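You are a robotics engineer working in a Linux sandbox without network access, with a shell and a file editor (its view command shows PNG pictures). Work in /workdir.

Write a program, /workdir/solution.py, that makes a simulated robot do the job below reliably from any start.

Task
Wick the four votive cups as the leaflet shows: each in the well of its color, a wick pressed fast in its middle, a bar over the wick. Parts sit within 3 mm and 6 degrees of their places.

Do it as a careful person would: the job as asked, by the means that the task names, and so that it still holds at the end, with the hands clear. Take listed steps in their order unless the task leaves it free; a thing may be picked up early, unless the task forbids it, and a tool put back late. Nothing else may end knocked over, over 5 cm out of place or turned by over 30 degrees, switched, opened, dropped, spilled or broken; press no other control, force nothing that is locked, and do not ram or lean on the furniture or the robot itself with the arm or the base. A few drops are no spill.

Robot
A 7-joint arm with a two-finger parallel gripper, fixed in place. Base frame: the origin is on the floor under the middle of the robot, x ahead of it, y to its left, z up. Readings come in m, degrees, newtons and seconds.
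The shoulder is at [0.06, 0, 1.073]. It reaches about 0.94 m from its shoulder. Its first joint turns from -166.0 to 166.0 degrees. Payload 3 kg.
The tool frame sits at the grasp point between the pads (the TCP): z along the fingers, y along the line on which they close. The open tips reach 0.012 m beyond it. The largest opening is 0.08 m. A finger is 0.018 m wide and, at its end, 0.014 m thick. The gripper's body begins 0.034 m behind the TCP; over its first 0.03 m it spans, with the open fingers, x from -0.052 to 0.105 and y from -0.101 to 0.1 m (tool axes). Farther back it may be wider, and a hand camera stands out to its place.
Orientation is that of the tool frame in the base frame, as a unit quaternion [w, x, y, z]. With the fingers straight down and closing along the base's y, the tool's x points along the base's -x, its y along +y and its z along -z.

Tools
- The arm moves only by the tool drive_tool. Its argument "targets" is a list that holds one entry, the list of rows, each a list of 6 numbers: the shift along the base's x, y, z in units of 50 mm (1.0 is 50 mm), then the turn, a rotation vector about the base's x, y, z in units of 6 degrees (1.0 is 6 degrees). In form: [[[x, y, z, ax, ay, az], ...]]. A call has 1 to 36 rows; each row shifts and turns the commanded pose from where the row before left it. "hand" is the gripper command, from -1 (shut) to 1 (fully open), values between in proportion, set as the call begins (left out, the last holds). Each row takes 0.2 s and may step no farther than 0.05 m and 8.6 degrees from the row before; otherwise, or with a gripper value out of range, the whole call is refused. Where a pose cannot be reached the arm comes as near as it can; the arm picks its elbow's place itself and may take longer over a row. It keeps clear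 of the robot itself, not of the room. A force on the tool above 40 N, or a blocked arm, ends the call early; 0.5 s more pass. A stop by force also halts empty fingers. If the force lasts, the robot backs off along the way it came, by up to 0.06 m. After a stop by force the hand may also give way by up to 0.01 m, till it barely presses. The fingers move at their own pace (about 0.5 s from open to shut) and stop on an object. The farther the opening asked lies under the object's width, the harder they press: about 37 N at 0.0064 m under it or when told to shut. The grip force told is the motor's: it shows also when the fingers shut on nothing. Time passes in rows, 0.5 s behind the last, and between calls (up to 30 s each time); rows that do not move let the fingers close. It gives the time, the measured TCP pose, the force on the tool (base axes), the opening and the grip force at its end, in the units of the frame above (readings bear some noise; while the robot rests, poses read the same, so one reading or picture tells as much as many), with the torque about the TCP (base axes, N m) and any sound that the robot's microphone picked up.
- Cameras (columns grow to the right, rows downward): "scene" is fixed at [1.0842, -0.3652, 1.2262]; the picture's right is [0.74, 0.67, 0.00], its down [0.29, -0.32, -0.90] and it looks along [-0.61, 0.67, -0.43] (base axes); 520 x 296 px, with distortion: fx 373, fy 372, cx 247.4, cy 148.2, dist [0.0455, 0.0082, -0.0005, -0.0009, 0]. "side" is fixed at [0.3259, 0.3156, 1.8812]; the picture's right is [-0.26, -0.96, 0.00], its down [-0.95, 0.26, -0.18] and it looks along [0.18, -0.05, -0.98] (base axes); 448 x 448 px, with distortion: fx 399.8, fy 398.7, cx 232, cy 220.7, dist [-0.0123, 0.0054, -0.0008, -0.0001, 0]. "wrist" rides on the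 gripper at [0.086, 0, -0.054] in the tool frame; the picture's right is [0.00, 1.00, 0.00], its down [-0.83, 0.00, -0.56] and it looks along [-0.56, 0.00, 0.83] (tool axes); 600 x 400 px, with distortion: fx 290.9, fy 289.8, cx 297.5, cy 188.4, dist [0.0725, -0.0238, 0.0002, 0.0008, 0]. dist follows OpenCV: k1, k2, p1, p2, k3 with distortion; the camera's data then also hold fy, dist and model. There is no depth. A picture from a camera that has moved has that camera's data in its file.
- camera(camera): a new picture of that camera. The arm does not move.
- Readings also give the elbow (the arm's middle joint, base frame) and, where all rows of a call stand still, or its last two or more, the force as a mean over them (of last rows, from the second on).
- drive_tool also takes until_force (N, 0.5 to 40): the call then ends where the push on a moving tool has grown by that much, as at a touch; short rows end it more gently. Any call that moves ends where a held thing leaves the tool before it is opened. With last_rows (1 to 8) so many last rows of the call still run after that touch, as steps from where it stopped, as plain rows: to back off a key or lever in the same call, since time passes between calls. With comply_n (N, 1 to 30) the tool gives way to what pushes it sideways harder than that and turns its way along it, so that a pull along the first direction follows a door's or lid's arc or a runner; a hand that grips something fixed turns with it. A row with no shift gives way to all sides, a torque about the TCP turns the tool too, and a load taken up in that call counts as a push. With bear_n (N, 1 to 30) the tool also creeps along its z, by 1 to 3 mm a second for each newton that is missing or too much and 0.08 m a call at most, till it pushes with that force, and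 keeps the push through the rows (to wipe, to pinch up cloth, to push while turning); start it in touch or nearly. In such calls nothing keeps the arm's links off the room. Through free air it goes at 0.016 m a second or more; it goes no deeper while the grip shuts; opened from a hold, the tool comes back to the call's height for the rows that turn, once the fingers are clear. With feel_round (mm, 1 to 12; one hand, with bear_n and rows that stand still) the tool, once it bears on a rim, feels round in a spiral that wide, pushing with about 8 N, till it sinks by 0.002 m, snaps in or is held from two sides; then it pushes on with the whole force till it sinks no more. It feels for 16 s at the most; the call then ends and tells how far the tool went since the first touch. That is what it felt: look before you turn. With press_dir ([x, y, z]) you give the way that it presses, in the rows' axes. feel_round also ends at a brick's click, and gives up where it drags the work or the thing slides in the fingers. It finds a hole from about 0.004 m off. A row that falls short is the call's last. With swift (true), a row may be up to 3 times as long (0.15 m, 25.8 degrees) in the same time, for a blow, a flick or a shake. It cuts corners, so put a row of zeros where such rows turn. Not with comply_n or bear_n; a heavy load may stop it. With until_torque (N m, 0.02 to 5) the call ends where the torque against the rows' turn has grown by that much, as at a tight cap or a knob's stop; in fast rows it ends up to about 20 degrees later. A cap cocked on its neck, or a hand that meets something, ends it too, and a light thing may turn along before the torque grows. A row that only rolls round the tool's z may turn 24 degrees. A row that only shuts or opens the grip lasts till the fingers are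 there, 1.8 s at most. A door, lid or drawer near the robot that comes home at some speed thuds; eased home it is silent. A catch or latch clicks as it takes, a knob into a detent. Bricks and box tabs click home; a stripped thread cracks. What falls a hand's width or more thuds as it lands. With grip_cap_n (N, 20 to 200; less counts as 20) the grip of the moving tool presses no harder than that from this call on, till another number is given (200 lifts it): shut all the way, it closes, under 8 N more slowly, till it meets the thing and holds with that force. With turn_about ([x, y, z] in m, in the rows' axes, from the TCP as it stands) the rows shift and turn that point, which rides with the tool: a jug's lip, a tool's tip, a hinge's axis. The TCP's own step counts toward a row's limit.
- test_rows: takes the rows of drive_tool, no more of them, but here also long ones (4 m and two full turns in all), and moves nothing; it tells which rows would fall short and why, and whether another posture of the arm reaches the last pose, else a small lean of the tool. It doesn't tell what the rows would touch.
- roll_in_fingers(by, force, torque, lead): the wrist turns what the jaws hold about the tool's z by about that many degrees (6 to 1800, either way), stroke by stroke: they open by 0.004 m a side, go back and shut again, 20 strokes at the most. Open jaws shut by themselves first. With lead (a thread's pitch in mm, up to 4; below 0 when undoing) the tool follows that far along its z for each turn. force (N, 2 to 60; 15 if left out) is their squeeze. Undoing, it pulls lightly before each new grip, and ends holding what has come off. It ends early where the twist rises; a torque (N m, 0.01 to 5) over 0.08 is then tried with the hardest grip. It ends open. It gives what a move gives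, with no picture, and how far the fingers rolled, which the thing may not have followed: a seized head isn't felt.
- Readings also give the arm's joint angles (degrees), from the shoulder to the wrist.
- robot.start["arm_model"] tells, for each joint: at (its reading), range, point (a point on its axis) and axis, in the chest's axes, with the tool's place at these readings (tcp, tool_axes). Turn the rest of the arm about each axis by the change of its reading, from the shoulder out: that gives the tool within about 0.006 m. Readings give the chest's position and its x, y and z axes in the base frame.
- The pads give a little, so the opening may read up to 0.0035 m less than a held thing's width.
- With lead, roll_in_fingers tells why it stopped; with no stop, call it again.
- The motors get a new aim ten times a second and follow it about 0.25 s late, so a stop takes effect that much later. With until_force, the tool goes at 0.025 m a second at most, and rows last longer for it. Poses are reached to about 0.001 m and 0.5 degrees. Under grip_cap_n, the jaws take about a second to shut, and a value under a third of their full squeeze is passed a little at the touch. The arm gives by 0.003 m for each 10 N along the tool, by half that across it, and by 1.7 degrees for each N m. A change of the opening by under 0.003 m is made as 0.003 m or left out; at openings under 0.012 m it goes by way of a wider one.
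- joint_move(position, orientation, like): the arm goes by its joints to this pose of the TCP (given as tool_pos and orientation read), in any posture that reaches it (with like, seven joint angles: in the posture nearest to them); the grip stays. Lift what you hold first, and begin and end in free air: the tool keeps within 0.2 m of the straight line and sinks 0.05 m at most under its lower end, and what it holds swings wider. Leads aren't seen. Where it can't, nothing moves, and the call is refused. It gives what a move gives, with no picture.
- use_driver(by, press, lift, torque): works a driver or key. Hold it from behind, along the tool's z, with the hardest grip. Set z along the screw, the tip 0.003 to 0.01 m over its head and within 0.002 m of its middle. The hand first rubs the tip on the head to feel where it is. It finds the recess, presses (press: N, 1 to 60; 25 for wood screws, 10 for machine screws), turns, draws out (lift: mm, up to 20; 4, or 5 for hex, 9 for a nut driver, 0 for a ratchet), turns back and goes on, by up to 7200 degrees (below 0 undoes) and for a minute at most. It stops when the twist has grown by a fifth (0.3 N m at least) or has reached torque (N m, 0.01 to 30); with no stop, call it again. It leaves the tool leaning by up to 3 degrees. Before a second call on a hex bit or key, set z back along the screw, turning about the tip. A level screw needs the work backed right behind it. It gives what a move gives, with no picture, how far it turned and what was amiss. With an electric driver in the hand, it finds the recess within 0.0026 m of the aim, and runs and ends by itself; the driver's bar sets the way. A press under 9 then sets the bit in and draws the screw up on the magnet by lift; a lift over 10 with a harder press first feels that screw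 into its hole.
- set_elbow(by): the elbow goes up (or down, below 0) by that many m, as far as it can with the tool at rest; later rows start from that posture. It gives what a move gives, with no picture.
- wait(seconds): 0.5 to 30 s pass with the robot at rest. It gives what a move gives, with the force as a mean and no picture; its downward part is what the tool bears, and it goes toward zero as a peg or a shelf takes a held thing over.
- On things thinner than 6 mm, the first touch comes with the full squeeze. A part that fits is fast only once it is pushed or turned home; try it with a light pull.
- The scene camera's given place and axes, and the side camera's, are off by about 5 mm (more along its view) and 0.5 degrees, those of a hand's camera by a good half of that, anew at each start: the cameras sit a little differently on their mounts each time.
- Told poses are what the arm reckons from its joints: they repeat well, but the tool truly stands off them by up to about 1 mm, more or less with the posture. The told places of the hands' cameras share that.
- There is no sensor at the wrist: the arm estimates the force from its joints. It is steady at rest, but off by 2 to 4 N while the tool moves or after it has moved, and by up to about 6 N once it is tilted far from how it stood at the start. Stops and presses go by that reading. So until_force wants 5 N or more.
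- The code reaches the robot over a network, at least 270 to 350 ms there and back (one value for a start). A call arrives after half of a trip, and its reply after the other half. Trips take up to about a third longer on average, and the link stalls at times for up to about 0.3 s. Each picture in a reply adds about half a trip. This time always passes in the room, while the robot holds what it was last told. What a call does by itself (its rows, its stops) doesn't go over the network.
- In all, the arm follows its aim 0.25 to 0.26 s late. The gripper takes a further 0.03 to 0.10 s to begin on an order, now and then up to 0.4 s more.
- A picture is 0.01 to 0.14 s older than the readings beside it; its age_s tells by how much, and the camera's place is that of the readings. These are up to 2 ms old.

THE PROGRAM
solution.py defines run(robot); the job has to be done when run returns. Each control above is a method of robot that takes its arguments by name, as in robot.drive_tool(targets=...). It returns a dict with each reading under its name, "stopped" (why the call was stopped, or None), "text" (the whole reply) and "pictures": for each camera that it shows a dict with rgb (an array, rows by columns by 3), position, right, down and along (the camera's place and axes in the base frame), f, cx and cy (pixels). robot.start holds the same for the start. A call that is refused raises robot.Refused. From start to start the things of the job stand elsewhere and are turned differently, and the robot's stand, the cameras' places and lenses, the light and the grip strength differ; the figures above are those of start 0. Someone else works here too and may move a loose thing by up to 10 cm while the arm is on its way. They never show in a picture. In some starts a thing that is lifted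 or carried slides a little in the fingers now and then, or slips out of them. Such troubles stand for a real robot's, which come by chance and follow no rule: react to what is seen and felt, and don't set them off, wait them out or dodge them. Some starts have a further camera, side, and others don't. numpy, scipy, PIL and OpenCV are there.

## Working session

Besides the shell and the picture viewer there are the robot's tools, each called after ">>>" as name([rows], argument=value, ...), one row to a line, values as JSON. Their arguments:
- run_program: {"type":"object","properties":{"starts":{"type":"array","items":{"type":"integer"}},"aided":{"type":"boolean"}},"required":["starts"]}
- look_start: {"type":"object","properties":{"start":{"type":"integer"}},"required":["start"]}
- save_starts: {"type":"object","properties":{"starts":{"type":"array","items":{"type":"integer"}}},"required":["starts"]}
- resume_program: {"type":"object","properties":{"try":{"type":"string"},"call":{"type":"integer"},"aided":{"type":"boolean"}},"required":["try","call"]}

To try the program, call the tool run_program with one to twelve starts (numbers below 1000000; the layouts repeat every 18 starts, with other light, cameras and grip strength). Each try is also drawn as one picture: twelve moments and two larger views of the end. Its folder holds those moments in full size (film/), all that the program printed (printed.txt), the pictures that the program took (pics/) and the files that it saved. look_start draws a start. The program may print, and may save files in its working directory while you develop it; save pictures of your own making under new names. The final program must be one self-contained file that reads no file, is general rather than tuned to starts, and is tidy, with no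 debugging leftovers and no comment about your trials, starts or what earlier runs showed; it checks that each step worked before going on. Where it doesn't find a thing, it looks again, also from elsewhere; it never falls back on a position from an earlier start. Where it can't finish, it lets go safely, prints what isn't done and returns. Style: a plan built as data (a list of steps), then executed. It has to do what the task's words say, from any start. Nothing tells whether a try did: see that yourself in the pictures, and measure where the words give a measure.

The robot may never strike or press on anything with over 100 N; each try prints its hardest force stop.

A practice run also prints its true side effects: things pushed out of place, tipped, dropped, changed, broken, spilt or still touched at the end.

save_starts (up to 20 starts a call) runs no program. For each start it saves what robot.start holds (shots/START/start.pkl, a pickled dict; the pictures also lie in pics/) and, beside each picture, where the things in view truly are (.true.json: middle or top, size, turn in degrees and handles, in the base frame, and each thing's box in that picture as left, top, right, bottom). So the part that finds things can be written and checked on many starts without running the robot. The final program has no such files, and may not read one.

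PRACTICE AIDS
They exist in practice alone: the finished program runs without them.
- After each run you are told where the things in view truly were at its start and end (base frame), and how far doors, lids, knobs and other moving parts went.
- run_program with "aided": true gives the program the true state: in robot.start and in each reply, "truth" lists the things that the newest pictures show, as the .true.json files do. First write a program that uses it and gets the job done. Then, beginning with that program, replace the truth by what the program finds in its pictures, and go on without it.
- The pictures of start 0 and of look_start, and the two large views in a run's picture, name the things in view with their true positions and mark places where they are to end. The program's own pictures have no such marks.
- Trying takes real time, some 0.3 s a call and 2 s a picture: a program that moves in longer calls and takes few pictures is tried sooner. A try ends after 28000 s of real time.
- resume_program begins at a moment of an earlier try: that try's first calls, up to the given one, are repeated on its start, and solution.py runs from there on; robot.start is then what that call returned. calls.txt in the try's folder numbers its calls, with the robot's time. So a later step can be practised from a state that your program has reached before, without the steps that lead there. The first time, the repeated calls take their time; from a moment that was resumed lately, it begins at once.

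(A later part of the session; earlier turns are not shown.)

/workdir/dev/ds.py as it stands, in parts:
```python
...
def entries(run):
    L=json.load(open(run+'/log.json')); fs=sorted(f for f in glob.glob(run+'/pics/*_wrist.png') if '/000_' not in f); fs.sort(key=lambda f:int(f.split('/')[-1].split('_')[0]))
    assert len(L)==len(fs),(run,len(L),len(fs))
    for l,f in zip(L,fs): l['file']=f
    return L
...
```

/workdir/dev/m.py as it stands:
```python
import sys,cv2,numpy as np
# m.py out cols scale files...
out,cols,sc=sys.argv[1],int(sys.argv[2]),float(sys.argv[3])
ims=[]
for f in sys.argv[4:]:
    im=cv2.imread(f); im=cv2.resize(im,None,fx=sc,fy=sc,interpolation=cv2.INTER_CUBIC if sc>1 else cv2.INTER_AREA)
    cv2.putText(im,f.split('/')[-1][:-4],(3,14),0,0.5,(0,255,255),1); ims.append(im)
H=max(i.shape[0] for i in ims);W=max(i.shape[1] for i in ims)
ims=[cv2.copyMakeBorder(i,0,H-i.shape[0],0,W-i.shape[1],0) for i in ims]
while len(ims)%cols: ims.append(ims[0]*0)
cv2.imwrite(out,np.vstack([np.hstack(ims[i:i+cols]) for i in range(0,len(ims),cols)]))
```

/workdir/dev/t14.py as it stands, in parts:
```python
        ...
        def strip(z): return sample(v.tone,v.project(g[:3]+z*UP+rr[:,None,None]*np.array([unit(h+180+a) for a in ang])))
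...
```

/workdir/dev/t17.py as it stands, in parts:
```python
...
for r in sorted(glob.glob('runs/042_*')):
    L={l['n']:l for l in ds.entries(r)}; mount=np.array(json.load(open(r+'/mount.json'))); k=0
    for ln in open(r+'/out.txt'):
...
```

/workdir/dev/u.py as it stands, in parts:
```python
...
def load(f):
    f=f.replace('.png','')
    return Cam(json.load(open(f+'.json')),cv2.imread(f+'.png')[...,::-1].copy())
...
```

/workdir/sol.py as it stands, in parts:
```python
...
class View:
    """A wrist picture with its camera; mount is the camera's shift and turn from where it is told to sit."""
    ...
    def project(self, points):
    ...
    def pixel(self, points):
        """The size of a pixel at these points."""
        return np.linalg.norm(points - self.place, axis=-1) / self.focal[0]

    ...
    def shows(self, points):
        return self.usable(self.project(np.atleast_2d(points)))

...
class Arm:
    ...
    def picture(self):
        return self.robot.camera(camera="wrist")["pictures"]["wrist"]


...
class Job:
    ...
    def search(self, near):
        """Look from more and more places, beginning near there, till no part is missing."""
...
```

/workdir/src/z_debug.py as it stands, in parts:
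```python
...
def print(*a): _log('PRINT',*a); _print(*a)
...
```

```bash
cd /workdir && python3 dev/m.py /tmp/a.png 2 1.3 runs/037_start77/pics/129_wrist.png runs/037_start85/pics/308_wrist.png runs/042_start112/pics/394_wrist.png runs/038_start88/pics/316_wrist.png; sed -n '/#329 /,+25p' runs/042_start108/out.txt | cut -c1-250; ls runs/042_start108; sed -n 1,12p runs/042_start108/printed.txt
```

```text
 549.4 #329     STOP stopped in row 13: the arm was blocked (forearm on something outside); the commanded pose is now the measured one [] [0.8404, 0.3523, 0.769] [0.5, 0.3, 0.6] 0.0347 [32.1, 76.9, -11.2, 48.6, -32.7, 31.9, -107.1]
 551.8 #330   < approach -> False
 551.8 #330   > approach <bar  [  0.8618   0.3431   0.754  163.5249] s0.94 m0> <g 0 t-38 a0.012 w0.016>
 554.4 #332     m bar q1.00 d [ 0.6 -0.2 -0.1 -0.   0.   0. ] tool  err [ 0.5 -0.1 -0.1] tilt 0
 554.4 #332   < approach -> False
 554.4 #332   > approach <bar  [  0.8625   0.3429   0.754  163.5169] s0.98 m0> <g 0 t-38 a0.024 w0.016>
 557.8 #334     m bar q1.00 d [-0.4  0.1 -0.1  0.   0.   0. ] tool  err [ 0.  -0.  -0.1] tilt 0
 560.5 #336     m bar q1.00 d [ 0.1  0.1 -0.   0.   0.   0. ] tool [15.1 -0.1 54.4] err [ 0.2  0.1 -0. ] tilt 0
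 565.6 #339     m bar q1.00 d [-0.2 -0.2 -0.1  0.   0.   0. ] tool [12.2 -0.2 21.5] err [-0.1 -0.1 -0.1] tilt 0
 565.6 #339   < approach -> True
 569.0 #341   = pick_up <bar  [  0.8619   0.3429   0.754  163.585 ] s0.98 m0> <g 0 t-38 a0.024 w0.016> -> True
 569.0 #341   > set_down
 569.0 #341     = free_spot -> <bar  [  0.6822   0.0986   0.754  119.4356] s0.90 m0>
 578.0 #343     STOP stopped in row 8: the force on the tool changed by as much as was asked; the commanded pose now lies on the row's line, as far along as the tool got [] [0.6703, 0.1194, 0.7643] [-1.8, 0.6, 2.4] 0.0147 [43.2, 45.9, -28.2, 110.7, -
 581.9 #345   > approach <bar  [  0.6822   0.0986   0.754  119.4356] s0.90 m0> <g 180 t0 a0 w0.016>
 589.5 #347     m bar q1.00 d [-0.2  0.  -0.   0.7  0.   0. ] tool [  2.2  -0.4 105. ] err [ 0.5  0.8 -0. ] tilt 0
 592.2 #349     m bar q0.99 d [ 0.1 -0.4  0.1  0.   0.   0. ] tool [-0.5 -1.5 41.1] err [0.7 0.3 0.1] tilt 0
 597.3 #352     m bar q0.99 d [-0.   0.2  0.1 -0.   0.   0. ] tool [ 0.4 -0.5  5.9] err [0.7 0.5 0.1] tilt 0
 597.3 #352   < approach -> True
 600.7 #354   = pick_up <bar  [  0.6817   0.1005   0.754  118.7071] s0.95 m0> <g 180 t0 a0 w0.016> -> True
 607.7 #356   m plate q0.81 d [-0.1 -0.3 -0.  -0.   0.   0. ] tool  err [ 0.  -0.6  0.1] tilt 0
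 607.7 #356   > wick_offset red
 609.8 #358     m rim q0.90 d [-0.1 -0.4 -0.1  0.  -0.  -0. ] tool [ 2.2 39.5 68.6] err [ 0.9 -0.2 -0.1] tilt 0
 612.2 #360     m rim q0.82 d [-0.2 -0.6  0.2  0.   0.1 -0. ] tool [  0.8 -41.2  67.7] err [ 0.8 -0.4  0.2] tilt 0
 612.2 #360   < wick_offset -> [-0.0003 -0.0003  0.    ]
 615.5 #362   > line_up  0.0005
aim.json
calls.txt
film
film.png
log.json
mount.json
out.txt
pics
printed.txt
solution.py
trials.txt
last look at the blue cup: the wick does not stand a light pull
last look at the green cup: the wick does not stand a light pull
last look at the white cup: the wick does not stand a light pull
last look at the white cup: the wick does not stand a light pull
last look at the white cup: the bar does not sit in its place
last look at the white cup: there is no bar that the hand can get at
Not done: last look at the white cup
```

View /tmp/a.png

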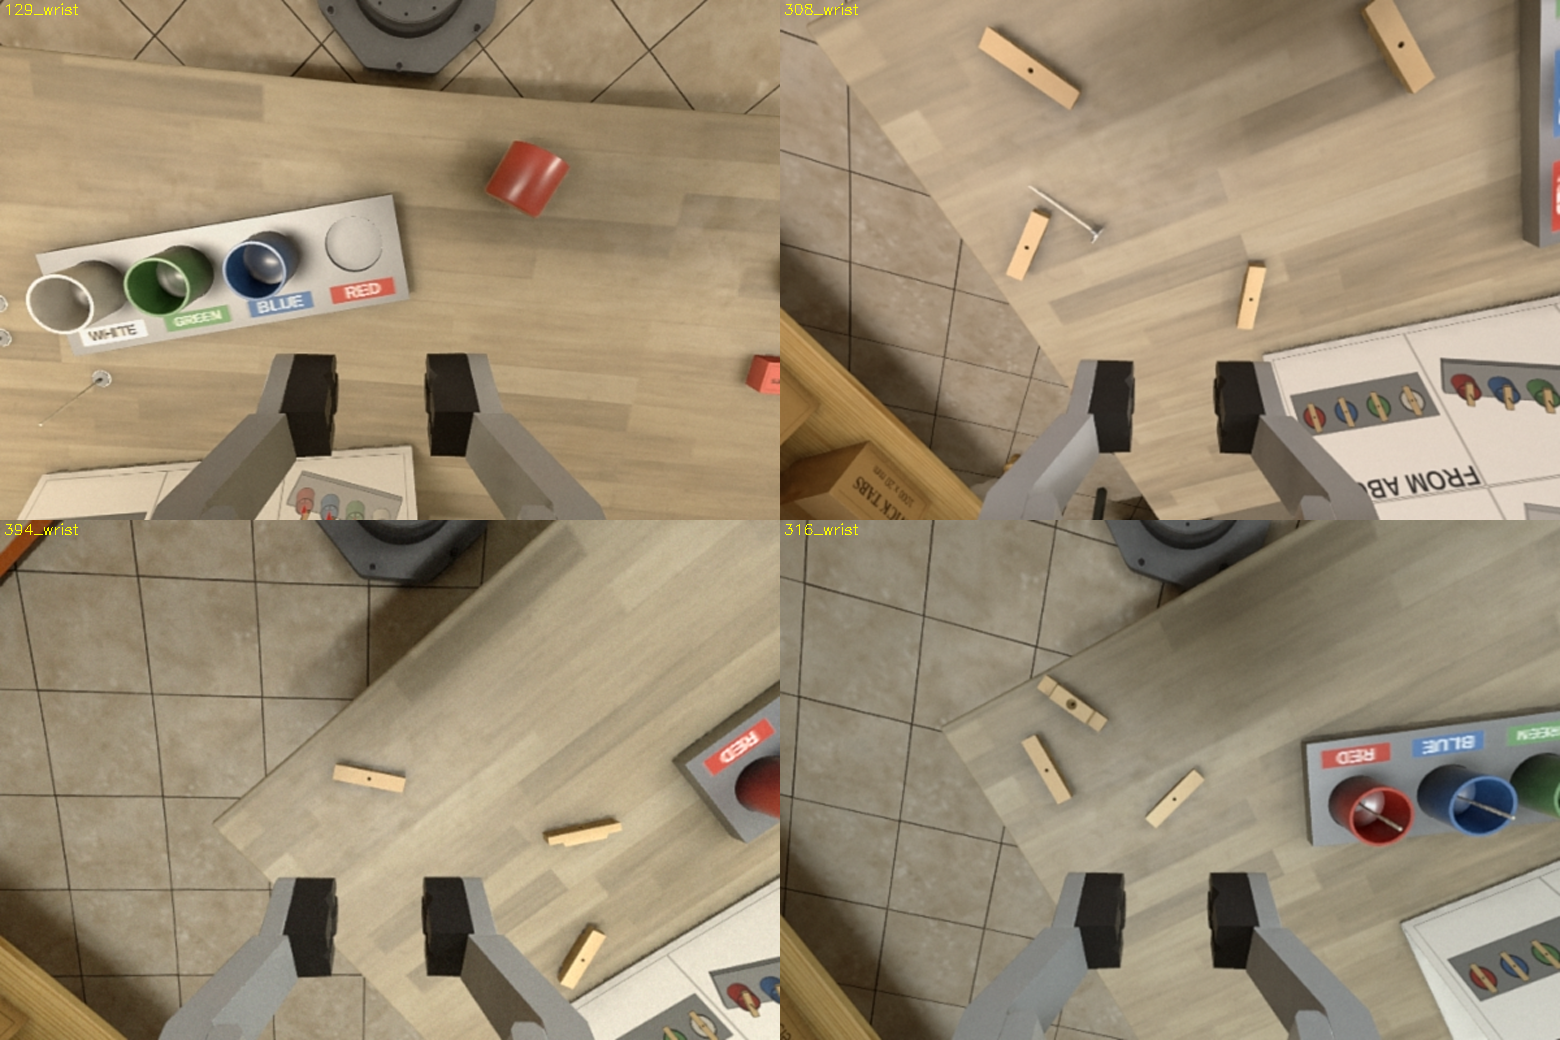

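```bash
cd /workdir && ls dev; python3 - <<'E'
import json,sys,pickle,glob,numpy as np
sys.path[:0]=['.','dev']; import ds
from sol import *
np.set_printoptions(precision=3,suppress=True)
s=pickle.load(open('shots/0/start.pkl','rb')); am=s['arm_model']; print(am)
L=ds.entries('runs/042_start108'); T={}
for l in L:
    if l['n']<330:
        for t in l['truth']:
            if l['n']>280 or not any(k in t['name'] for k in('cup','wick','bar')): T[(t['name'],tuple(np.round(t['centre'],2)))]=t
for t in T.values(): print(t)
E
```

```text
a.png
a_vision_v1.py
a_vision_v2.py
aided.py
b.png
b_job_v1.py
b_job_v2.py
base.py
build.sh
collect.py
ds.py
exp.py
exp10.py
exp2.py
exp3.py
exp4.py
exp5.py
exp6.py
exp7.py
exp8.py
exp9.py
head.py
judge.py
m.py
m_scene.png
m_side.png
m_wrist.png
mont.py
mounts.pkl
o.png
plan.py
probe.py
stat.py
t1.py
t10.py
t11.py
t12.py
t13.py
t14.py
t15.py
t16.py
t17.py
t2.py
t3.py
t4.pkl
t4.py
t5.py
t6.py
t7.py
t8.py
t9.py
tr.py
u.py
vis.py
{'at': [11.86, -21.75, 1.26, 150.14, 0.59, 51.61, 12.66], 'range': [[-164.0, 164.0], [-99.0, 99.0], [-164.0, 164.0], [6.0, 174.0], [-164.0, 164.0], [-33.0, 179.0], [-209.0, 119.0]], 'point': [[0.06, 0.0, 0.0], [0.06, 0.0, 0.0], [-0.0546, -0.0241, 0.2935], [0.02, -0.0065, 0.3241], [0.3634, 0.0715, 0.1502], [0.3634, 0.0715, 0.1502], [0.4493, 0.0908, 0.0432]], 'axis': [[0.0, 0.0, 1.0], [-0.2055, 0.9787, 0.0], [-0.3627, -0.0761, 0.9288], [-0.2255, 0.9742, -0.0082], [0.7647, 0.1718, -0.621], [-0.2192, 0.9757, -0.0001], [0.0, -0.0001, -1.0]], 'slides': [False, False, False, False, False, False, False], 'tcp': [0.4493, 0.0908, -0.0568], 'tool_axes': [[-1.0, -0.0001, 0.0], [-0.0001, 1.0, -0.0001], [0.0, -0.0001, -1.0]]}
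{'name': 'pouring plate', 'centre': [0.602, 0.407, 0.75], 'size': [0.35, 0.11, 0.02], 'yaw': 94.0, 'tilt': 0, 'foot_top_z': [0.74, 0.76]}
{'name': 'sealed travel tin', 'centre': [0.085, 0.75, 0.75], 'size': [0.05, 0.05, 0.021], 'yaw': -45.0, 'tilt': 0, 'foot_top_z': [0.74, 0.761]}
{'name': 'match pack', 'centre': [0.163, 0.827, 0.748], 'size': [0.056, 0.036, 0.017], 'yaw': -45.0, 'tilt': 0, 'foot_top_z': [0.74, 0.757]}
{'name': 'blue mailer right inner wall', 'centre': [0.012, 0.837, 0.741], 'handles': [[0.026, 0.822, 0.741]], 'moves': 'turns', 'axis': [-0.71, -0.71, 0.0], 'pivot': [-0.008, 0.857, 0.741], 'now': 0.0, 'shut_open': [90.0, 0.0]}
{'name': 'leaflet', 'centre': [0.827, 0.612, 0.873], 'size': [0.42, 0.193, 0.265], 'yaw': -44.0, 'tilt': 0, 'foot_top_z': [0.74, 1.005]}
{'name': 'blue mailer right lid wing', 'centre': [0.077, 1.02, 0.741], 'handles': [[0.1, 1.015, 0.741]], 'moves': 'turns', 'axis': [-0.71, -0.71, 0.0], 'pivot': [0.06, 1.033, 0.741], 'now': 0.0, 'shut_open': [90.0, 0.0]}
{'name': 'white votive cup', 'centre': [0.599, 0.277, 0.778], 'size': [0.056, 0.056, 0.052], 'yaw': -48.0, 'tilt': 0, 'foot_top_z': [0.752, 0.804]}
{'name': 'votive wick', 'centre': [0.58, 0.533, 0.796], 'size': [0.02, 0.02, 0.075], 'yaw': -55.0, 'tilt': 0, 'foot_top_z': [0.758, 0.833]}
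{'name': 'centering bar', 'centre': [0.657, 0.154, 0.747], 'size': [0.074, 0.016, 0.014], 'yaw': 17.0, 'tilt': 0, 'foot_top_z': [0.74, 0.754]}
{'name': 'green votive cup', 'centre': [0.593, 0.363, 0.778], 'size': [0.056, 0.056, 0.052], 'yaw': -172.0, 'tilt': 0, 'foot_top_z': [0.752, 0.804]}
{'name': 'votive wick', 'centre': [0.586, 0.45, 0.796], 'size': [0.02, 0.02, 0.075], 'yaw': -57.0, 'tilt': 0, 'foot_top_z': [0.758, 0.833]}
{'name': 'centering bar', 'centre': [0.862, 0.343, 0.747], 'size': [0.074, 0.016, 0.014], 'yaw': 164.0, 'tilt': 0, 'foot_top_z': [0.74, 0.754]}
{'name': 'blue votive cup', 'centre': [0.586, 0.449, 0.778], 'size': [0.056, 0.056, 0.052], 'yaw': -165.0, 'tilt': 0, 'foot_top_z': [0.752, 0.804]}
{'name': 'votive wick', 'centre': [0.599, 0.277, 0.795], 'size': [0.02, 0.02, 0.075], 'yaw': 4.0, 'tilt': 0, 'foot_top_z': [0.758, 0.833]}
{'name': 'centering bar', 'centre': [0.599, 0.277, 0.806], 'size': [0.074, 0.016, 0.014], 'yaw': 4.0, 'tilt': 0, 'foot_top_z': [0.799, 0.813]}
{'name': 'red votive cup', 'centre': [0.58, 0.534, 0.778], 'size': [0.056, 0.056, 0.052], 'yaw': -86.0, 'tilt': 0, 'foot_top_z': [0.752, 0.804]}
{'name': 'votive wick', 'centre': [0.593, 0.364, 0.795], 'size': [0.02, 0.02, 0.075], 'yaw': -56.0, 'tilt': 0, 'foot_top_z': [0.758, 0.833]}
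{'name': 'centering bar', 'centre': [0.595, 0.323, 0.858], 'size': [0.074, 0.016, 0.014], 'yaw': 4.0, 'tilt': 0, 'foot_top_z': [0.851, 0.866]}
{'name': 'centering bar', 'centre': [0.59, 0.403, 0.858], 'size': [0.074, 0.016, 0.014], 'yaw': 4.0, 'tilt': 0, 'foot_top_z': [0.851, 0.865]}
{'name': 'centering bar', 'centre': [0.594, 0.364, 0.847], 'size': [0.074, 0.016, 0.014], 'yaw': 4.0, 'tilt': 0, 'foot_top_z': [0.84, 0.854]}
{'name': 'centering bar', 'centre': [0.593, 0.364, 0.806], 'size': [0.074, 0.016, 0.014], 'yaw': 4.0, 'tilt': 0, 'foot_top_z': [0.799, 0.813]}
{'name': 'centering bar', 'centre': [0.588, 0.449, 0.873], 'size': [0.074, 0.016, 0.014], 'yaw': 4.0, 'tilt': 0, 'foot_top_z': [0.866, 0.88]}
{'name': 'centering bar', 'centre': [0.589, 0.409, 0.859], 'size': [0.074, 0.016, 0.014], 'yaw': 4.0, 'tilt': 0, 'foot_top_z': [0.852, 0.866]}
{'name': 'centering bar', 'centre': [0.583, 0.489, 0.859], 'size': [0.074, 0.016, 0.014], 'yaw': 4.0, 'tilt': 0, 'foot_top_z': [0.852, 0.866]}
{'name': 'centering bar', 'centre': [0.586, 0.449, 0.848], 'size': [0.074, 0.016, 0.014], 'yaw': 4.0, 'tilt': 0, 'foot_top_z': [0.841, 0.855]}
{'name': 'centering bar', 'centre': [0.586, 0.45, 0.806], 'size': [0.074, 0.016, 0.014], 'yaw': 4.0, 'tilt': 0, 'foot_top_z': [0.799, 0.813]}
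```

```bash
cd /workdir && cat > dev/fk.py <<'E'
import pickle,numpy as np
from scipy.spatial.transform import Rotation as R
am=pickle.load(open('/workdir/shots/0/start.pkl','rb'))['arm_model']
def fk(q):
    P=np.array(am['point']+[am['tcp']]); A=np.array(am['axis']); T=np.array(am['tool_axes']).T
    for i in range(7):
        M=R.from_rotvec(A[i]*(q[i]-am['at'][i]),degrees=True).as_matrix()
        P[i+1:]=(P[i+1:]-P[i])@M.T+P[i]; A[i+1:]=A[i+1:]@M.T; T=M@T
    return P+[0,0,1.073],A,T
E
python3 - <<'E'
import sys; sys.path[:0]=['.','dev']; from fk import *; from sol import *
np.set_printoptions(precision=3,suppress=True)
P,A,T=fk([32.1, 76.9, -11.2, 48.6, -32.7, 31.9, -107.1]); print(P,A,T,sep='\n')
for tip in([0.599,0.277,0.833],[0.593,0.363,0.833],[0.599,0.277,0.813]):
    d=tip-P[5]; print(d,np.linalg.norm(d),'along forearm',d@A[4],'along j6',d@A[5],'other',d@np.cross(A[4],A[5]))
E
grep -n "#329\|^329" runs/042_start108/calls.txt | head; grep -A14 "> approach <bar  \[  0.8622" runs/042_start108/out.txt | head -3; grep "PULL white" runs/042_start108/out.txt | head
```

```text
[[0.06  0.    1.073]
 [0.06  0.    1.073]
 [0.321 0.164 1.145]
 [0.345 0.16  1.066]
 [0.673 0.312 0.914]
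 [0.673 0.312 0.914]
 [0.78  0.369 0.847]
 [0.84  0.352 0.768]]
[[ 0.     0.     1.   ]
 [-0.531  0.847  0.   ]
 [ 0.825  0.518  0.227]
 [-0.484  0.854 -0.189]
 [ 0.764  0.308 -0.567]
 [-0.637  0.493 -0.592]
 [ 0.598 -0.169 -0.784]]
[[ 0.752 -0.277  0.598]
 [-0.22  -0.961 -0.169]
 [ 0.621 -0.004 -0.784]]
[-0.074 -0.035 -0.081] 0.1156358187190489 along forearm -0.02173633145140229 along j6 0.07808446770416004 other -0.0824724747169294
[-0.08   0.051 -0.081] 0.12496987516862627 along forearm 0.00012428754668643071 along j6 0.12428882090192916 other -0.013051560491438883
[-0.074 -0.035 -0.101] 0.1304522252129743 along forearm -0.01040006523733234 along j6 0.08993047748975878 other -0.09392538110753532
329:329 549.4 s drive_tool
 532.1 #322   > approach <bar  [  0.8622   0.3436   0.754  164.    ] s0.93 m0> <g 0 t-38 a0.024 w0.016>
 541.7 #325     m bar q1.00 d [ 0.4 -0.2 -0.1 -0.3  0.   0. ] tool  err [ 0.1  0.  -0.1] tilt 0
 544.4 #327     m bar q1.00 d [-0.2  0.  -0.2 -0.2  0.   0. ] tool [15.2  0.4 54.2] err [-0.2  0.1 -0.2] tilt 0
 229.7 #127   PULL white False 1.5 True [0.752, 0.755]
1946.9 #1370 PULL white True 0 False [0.752, 0.752]
1958.9 #1379 PULL white True 1.5 False [0.752, 0.752]
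1970.9 #1388 PULL white True 2 False [0.752, 0.752]
1983.1 #1397 PULL white True 1.5 False [0.752, 0.752]
1997.8 #1408 PULL white True 2.5 False [0.752, 0.752]
2009.7 #1417 PULL white True 1.5 False [0.752, 0.752]
2020.3 #1425 PULL white True 2 False [0.752, 0.752]
2032.5 #1434 PULL white True 1.5 False [0.752, 0.752]
2047.2 #1445 PULL white True 4 False [0.752, 0.752]
```

```bash
cd /workdir && python3 - <<'E'
import glob,re
for f in sorted(glob.glob('runs/0*/out.txt')):
    L=open(f).read().split('\n'); end=False
    for i,l in enumerate(L):
        if 'JOB END' in l: break
        if 'left the tool' in l:
            p=[x for x in L[:i] if 'pick_up' in x]
            if not p: continue
            m=re.search(r'\] (\[[^\]]*\]) \[',l)
            print(f[5:-8],'pick',p[-1][:7],re.search(r'<(\w+) +\w* *\[ *([-\d.]+) +([-\d.]+)',p[-1]).groups(),'slip',l[:7],re.search(r'row \d+',l)[0] if 'row' in l else '',m and m[1], '|', [x[7:70].strip() for x in L[max(0,i-1):i]])
E
ls runs | wc -l; ls -d runs/03[5-9]* runs/04* | wc -l
```

```text
037_start77 pick  192.7  ('cup', '-0.0863', '0.5428') slip  194.7  row 7 [-0.0283, 0.5466, 0.9258] | ['#102   = pick_up <cup red [-0.0863  0.5428  0.792   0.    ] s0.']
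037_start85 pick  497.9  ('wick', '0.7387', '0.2224') slip  499.8  row 6 [0.7302, 0.2516, 0.9253] | ['#263   = pick_up <wick  [0.7387 0.2224 0.74   0.    ] s0.94 m0>']
038_start83 pick  571.2  ('bar', '0.476', '0.3761') slip  625.2  row 3 [0.4747, 0.6578, 0.7792] | ['#362   < approach -> True']
038_start84 pick  528.1  ('wick', '0.3172', '0.6615') slip  529.8  row 5 [0.3133, 0.6593, 0.9239] | ['#292   = pick_up <wick  [0.3172 0.6615 0.74   0.    ] s0.91 m0>']
038_start84 pick  735.1  ('bar', '0.3452', '0.5456') slip  869.5  row 12 [-0.1601, 0.4937, 0.8748] | ['#490   = free_spot -> <bar  [-0.1596  0.4933  0.754  31.7979] s']
038_start88 pick  474.0  ('bar', '0.34', '0.4308') slip  476.2  row 6 [0.3241, 0.4538, 0.9249] | ['#271   = pick_up <bar  [  0.34     0.4308   0.754  115.9671] s0']
039_start74 pick  102.2  ('wick', '0.4788', '0.4481') slip  840.8  row 12 [0.3081, 0.5181, 0.9402] | ['#419 STOP stopped in row 12: the force on the tool changed by a']
039_start80 pick   98.9  ('wick', '0.3642', '0.7047') slip  216.6  row 8 [0.0273, 0.5839, 0.9089] | ['#90 < press_and_pull -> True']
040_start74 pick  147.9  ('bar', '0.5172', '0.1284') slip  150.6  row 10 [0.5446, 0.2693, 0.9252] | ['#78 = pick_up <bar  [ 0.5172  0.1284  0.754  28.3951] s0.92 m0>']
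040_start75 pick  514.8  ('cup', '0.2271', '0.7527') slip  516.4  row 4 [0.2277, 0.7529, 0.8841] | ['#276   = pick_up <cup blue [0.2271 0.7527 0.792  0.    ] s0.96']
040_start84 pick  954.8  ('bar', '0.2727', '0.5813') slip 1003.2  row 6 [0.0535, 0.4938, 0.8226] | ['#526 m plate q0.92 d [ 0.   0.3  0.1 -0.   0.   0. ] tool  err']
041_start82 pick   89.8  ('wick', '0.4984', '0.2038') slip  658.2  row 5 [0.4111, 0.45, 0.8499] | ['#227 = feel_in 10 4 -> None']
041_start92 pick  110.2  ('wick', '0.4792', '0.4478') slip  737.5  row 10 [0.3208, 0.5462, 0.9267] | ['#60 < line_up -> [ 0.3491  0.6072  0.8218  0.     -0.0485 -0.00']
042_start110 pick  164.5  ('cup', '0.1085', '0.7372') slip  166.1  row 5 [0.107, 0.7369, 0.8632] | ['#88   = pick_up <cup red [0.1085 0.7372 0.792  0.    ] s0.94 m0']
042_start112 pick  574.9  ('bar', '0.5423', '0.4039') slip  580.2  row 23 [0.2668, 0.6173, 0.8762] | ['#346   = pick_up <bar  [ 0.5423  0.4039  0.754  93.1083] s0.89']
042_start117 pick  387.7  ('wick', '0.5428', '0.3044') slip  392.1  row 19 [0.4102, 0.4557, 0.9148] | ['#230   = pick_up <wick  [0.5428 0.3044 0.74   0.    ] s0.94 m0>']
100
50
```

```bash
cd /workdir && cat > dev/crop.py <<'E'
import json,sys,numpy as np,cv2
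sys.path[:0]=['.','dev']; import ds
from sol import *
def crops(r,name,most=4,size=0.06):
    L=ds.entries(r); mount=np.array(json.load(open(r+'/mount.json'))); out=[]
    for l in L:
        for t in l['truth'] or []:
            if name in t['name'] and t['tilt']>45 and t['centre'][2]<0.79:
                v=View(ds.picture(l['file']),mount,l['opening']); c=np.array(t['centre'])
                if v.shows(c)[0]: out.append((np.linalg.norm(c-v.place),l['file'],v,c))
    out.sort(key=lambda x:x[0]); ims=[]
    for d,f,v,c in out[::max(1,len(out)//12)][:most]:
        p=v.project(c); h=int(size/v.pixel(c)); im=cv2.getRectSubPix(cv2.imread(f),(2*h,2*h),tuple(map(float,p)))
        im=cv2.resize(im,(380,380),interpolation=cv2.INTER_CUBIC); cv2.putText(im,f[5:-10]+' %.2f'%d,(3,14),0,0.45,(0,255,255),1); ims.append(im)
    return np.hstack(ims+[ims[0]*0]*(most-len(ims)))
if __name__=='__main__':
    cv2.imwrite('/tmp/a.png',np.vstack([crops(*a) for a in (('runs/037_start77','cup'),('runs/037_start85','wick'),('runs/042_start112','bar'),('runs/038_start88','bar'))]))
E
python3 dev/crop.py
```

```text
(no output)
```

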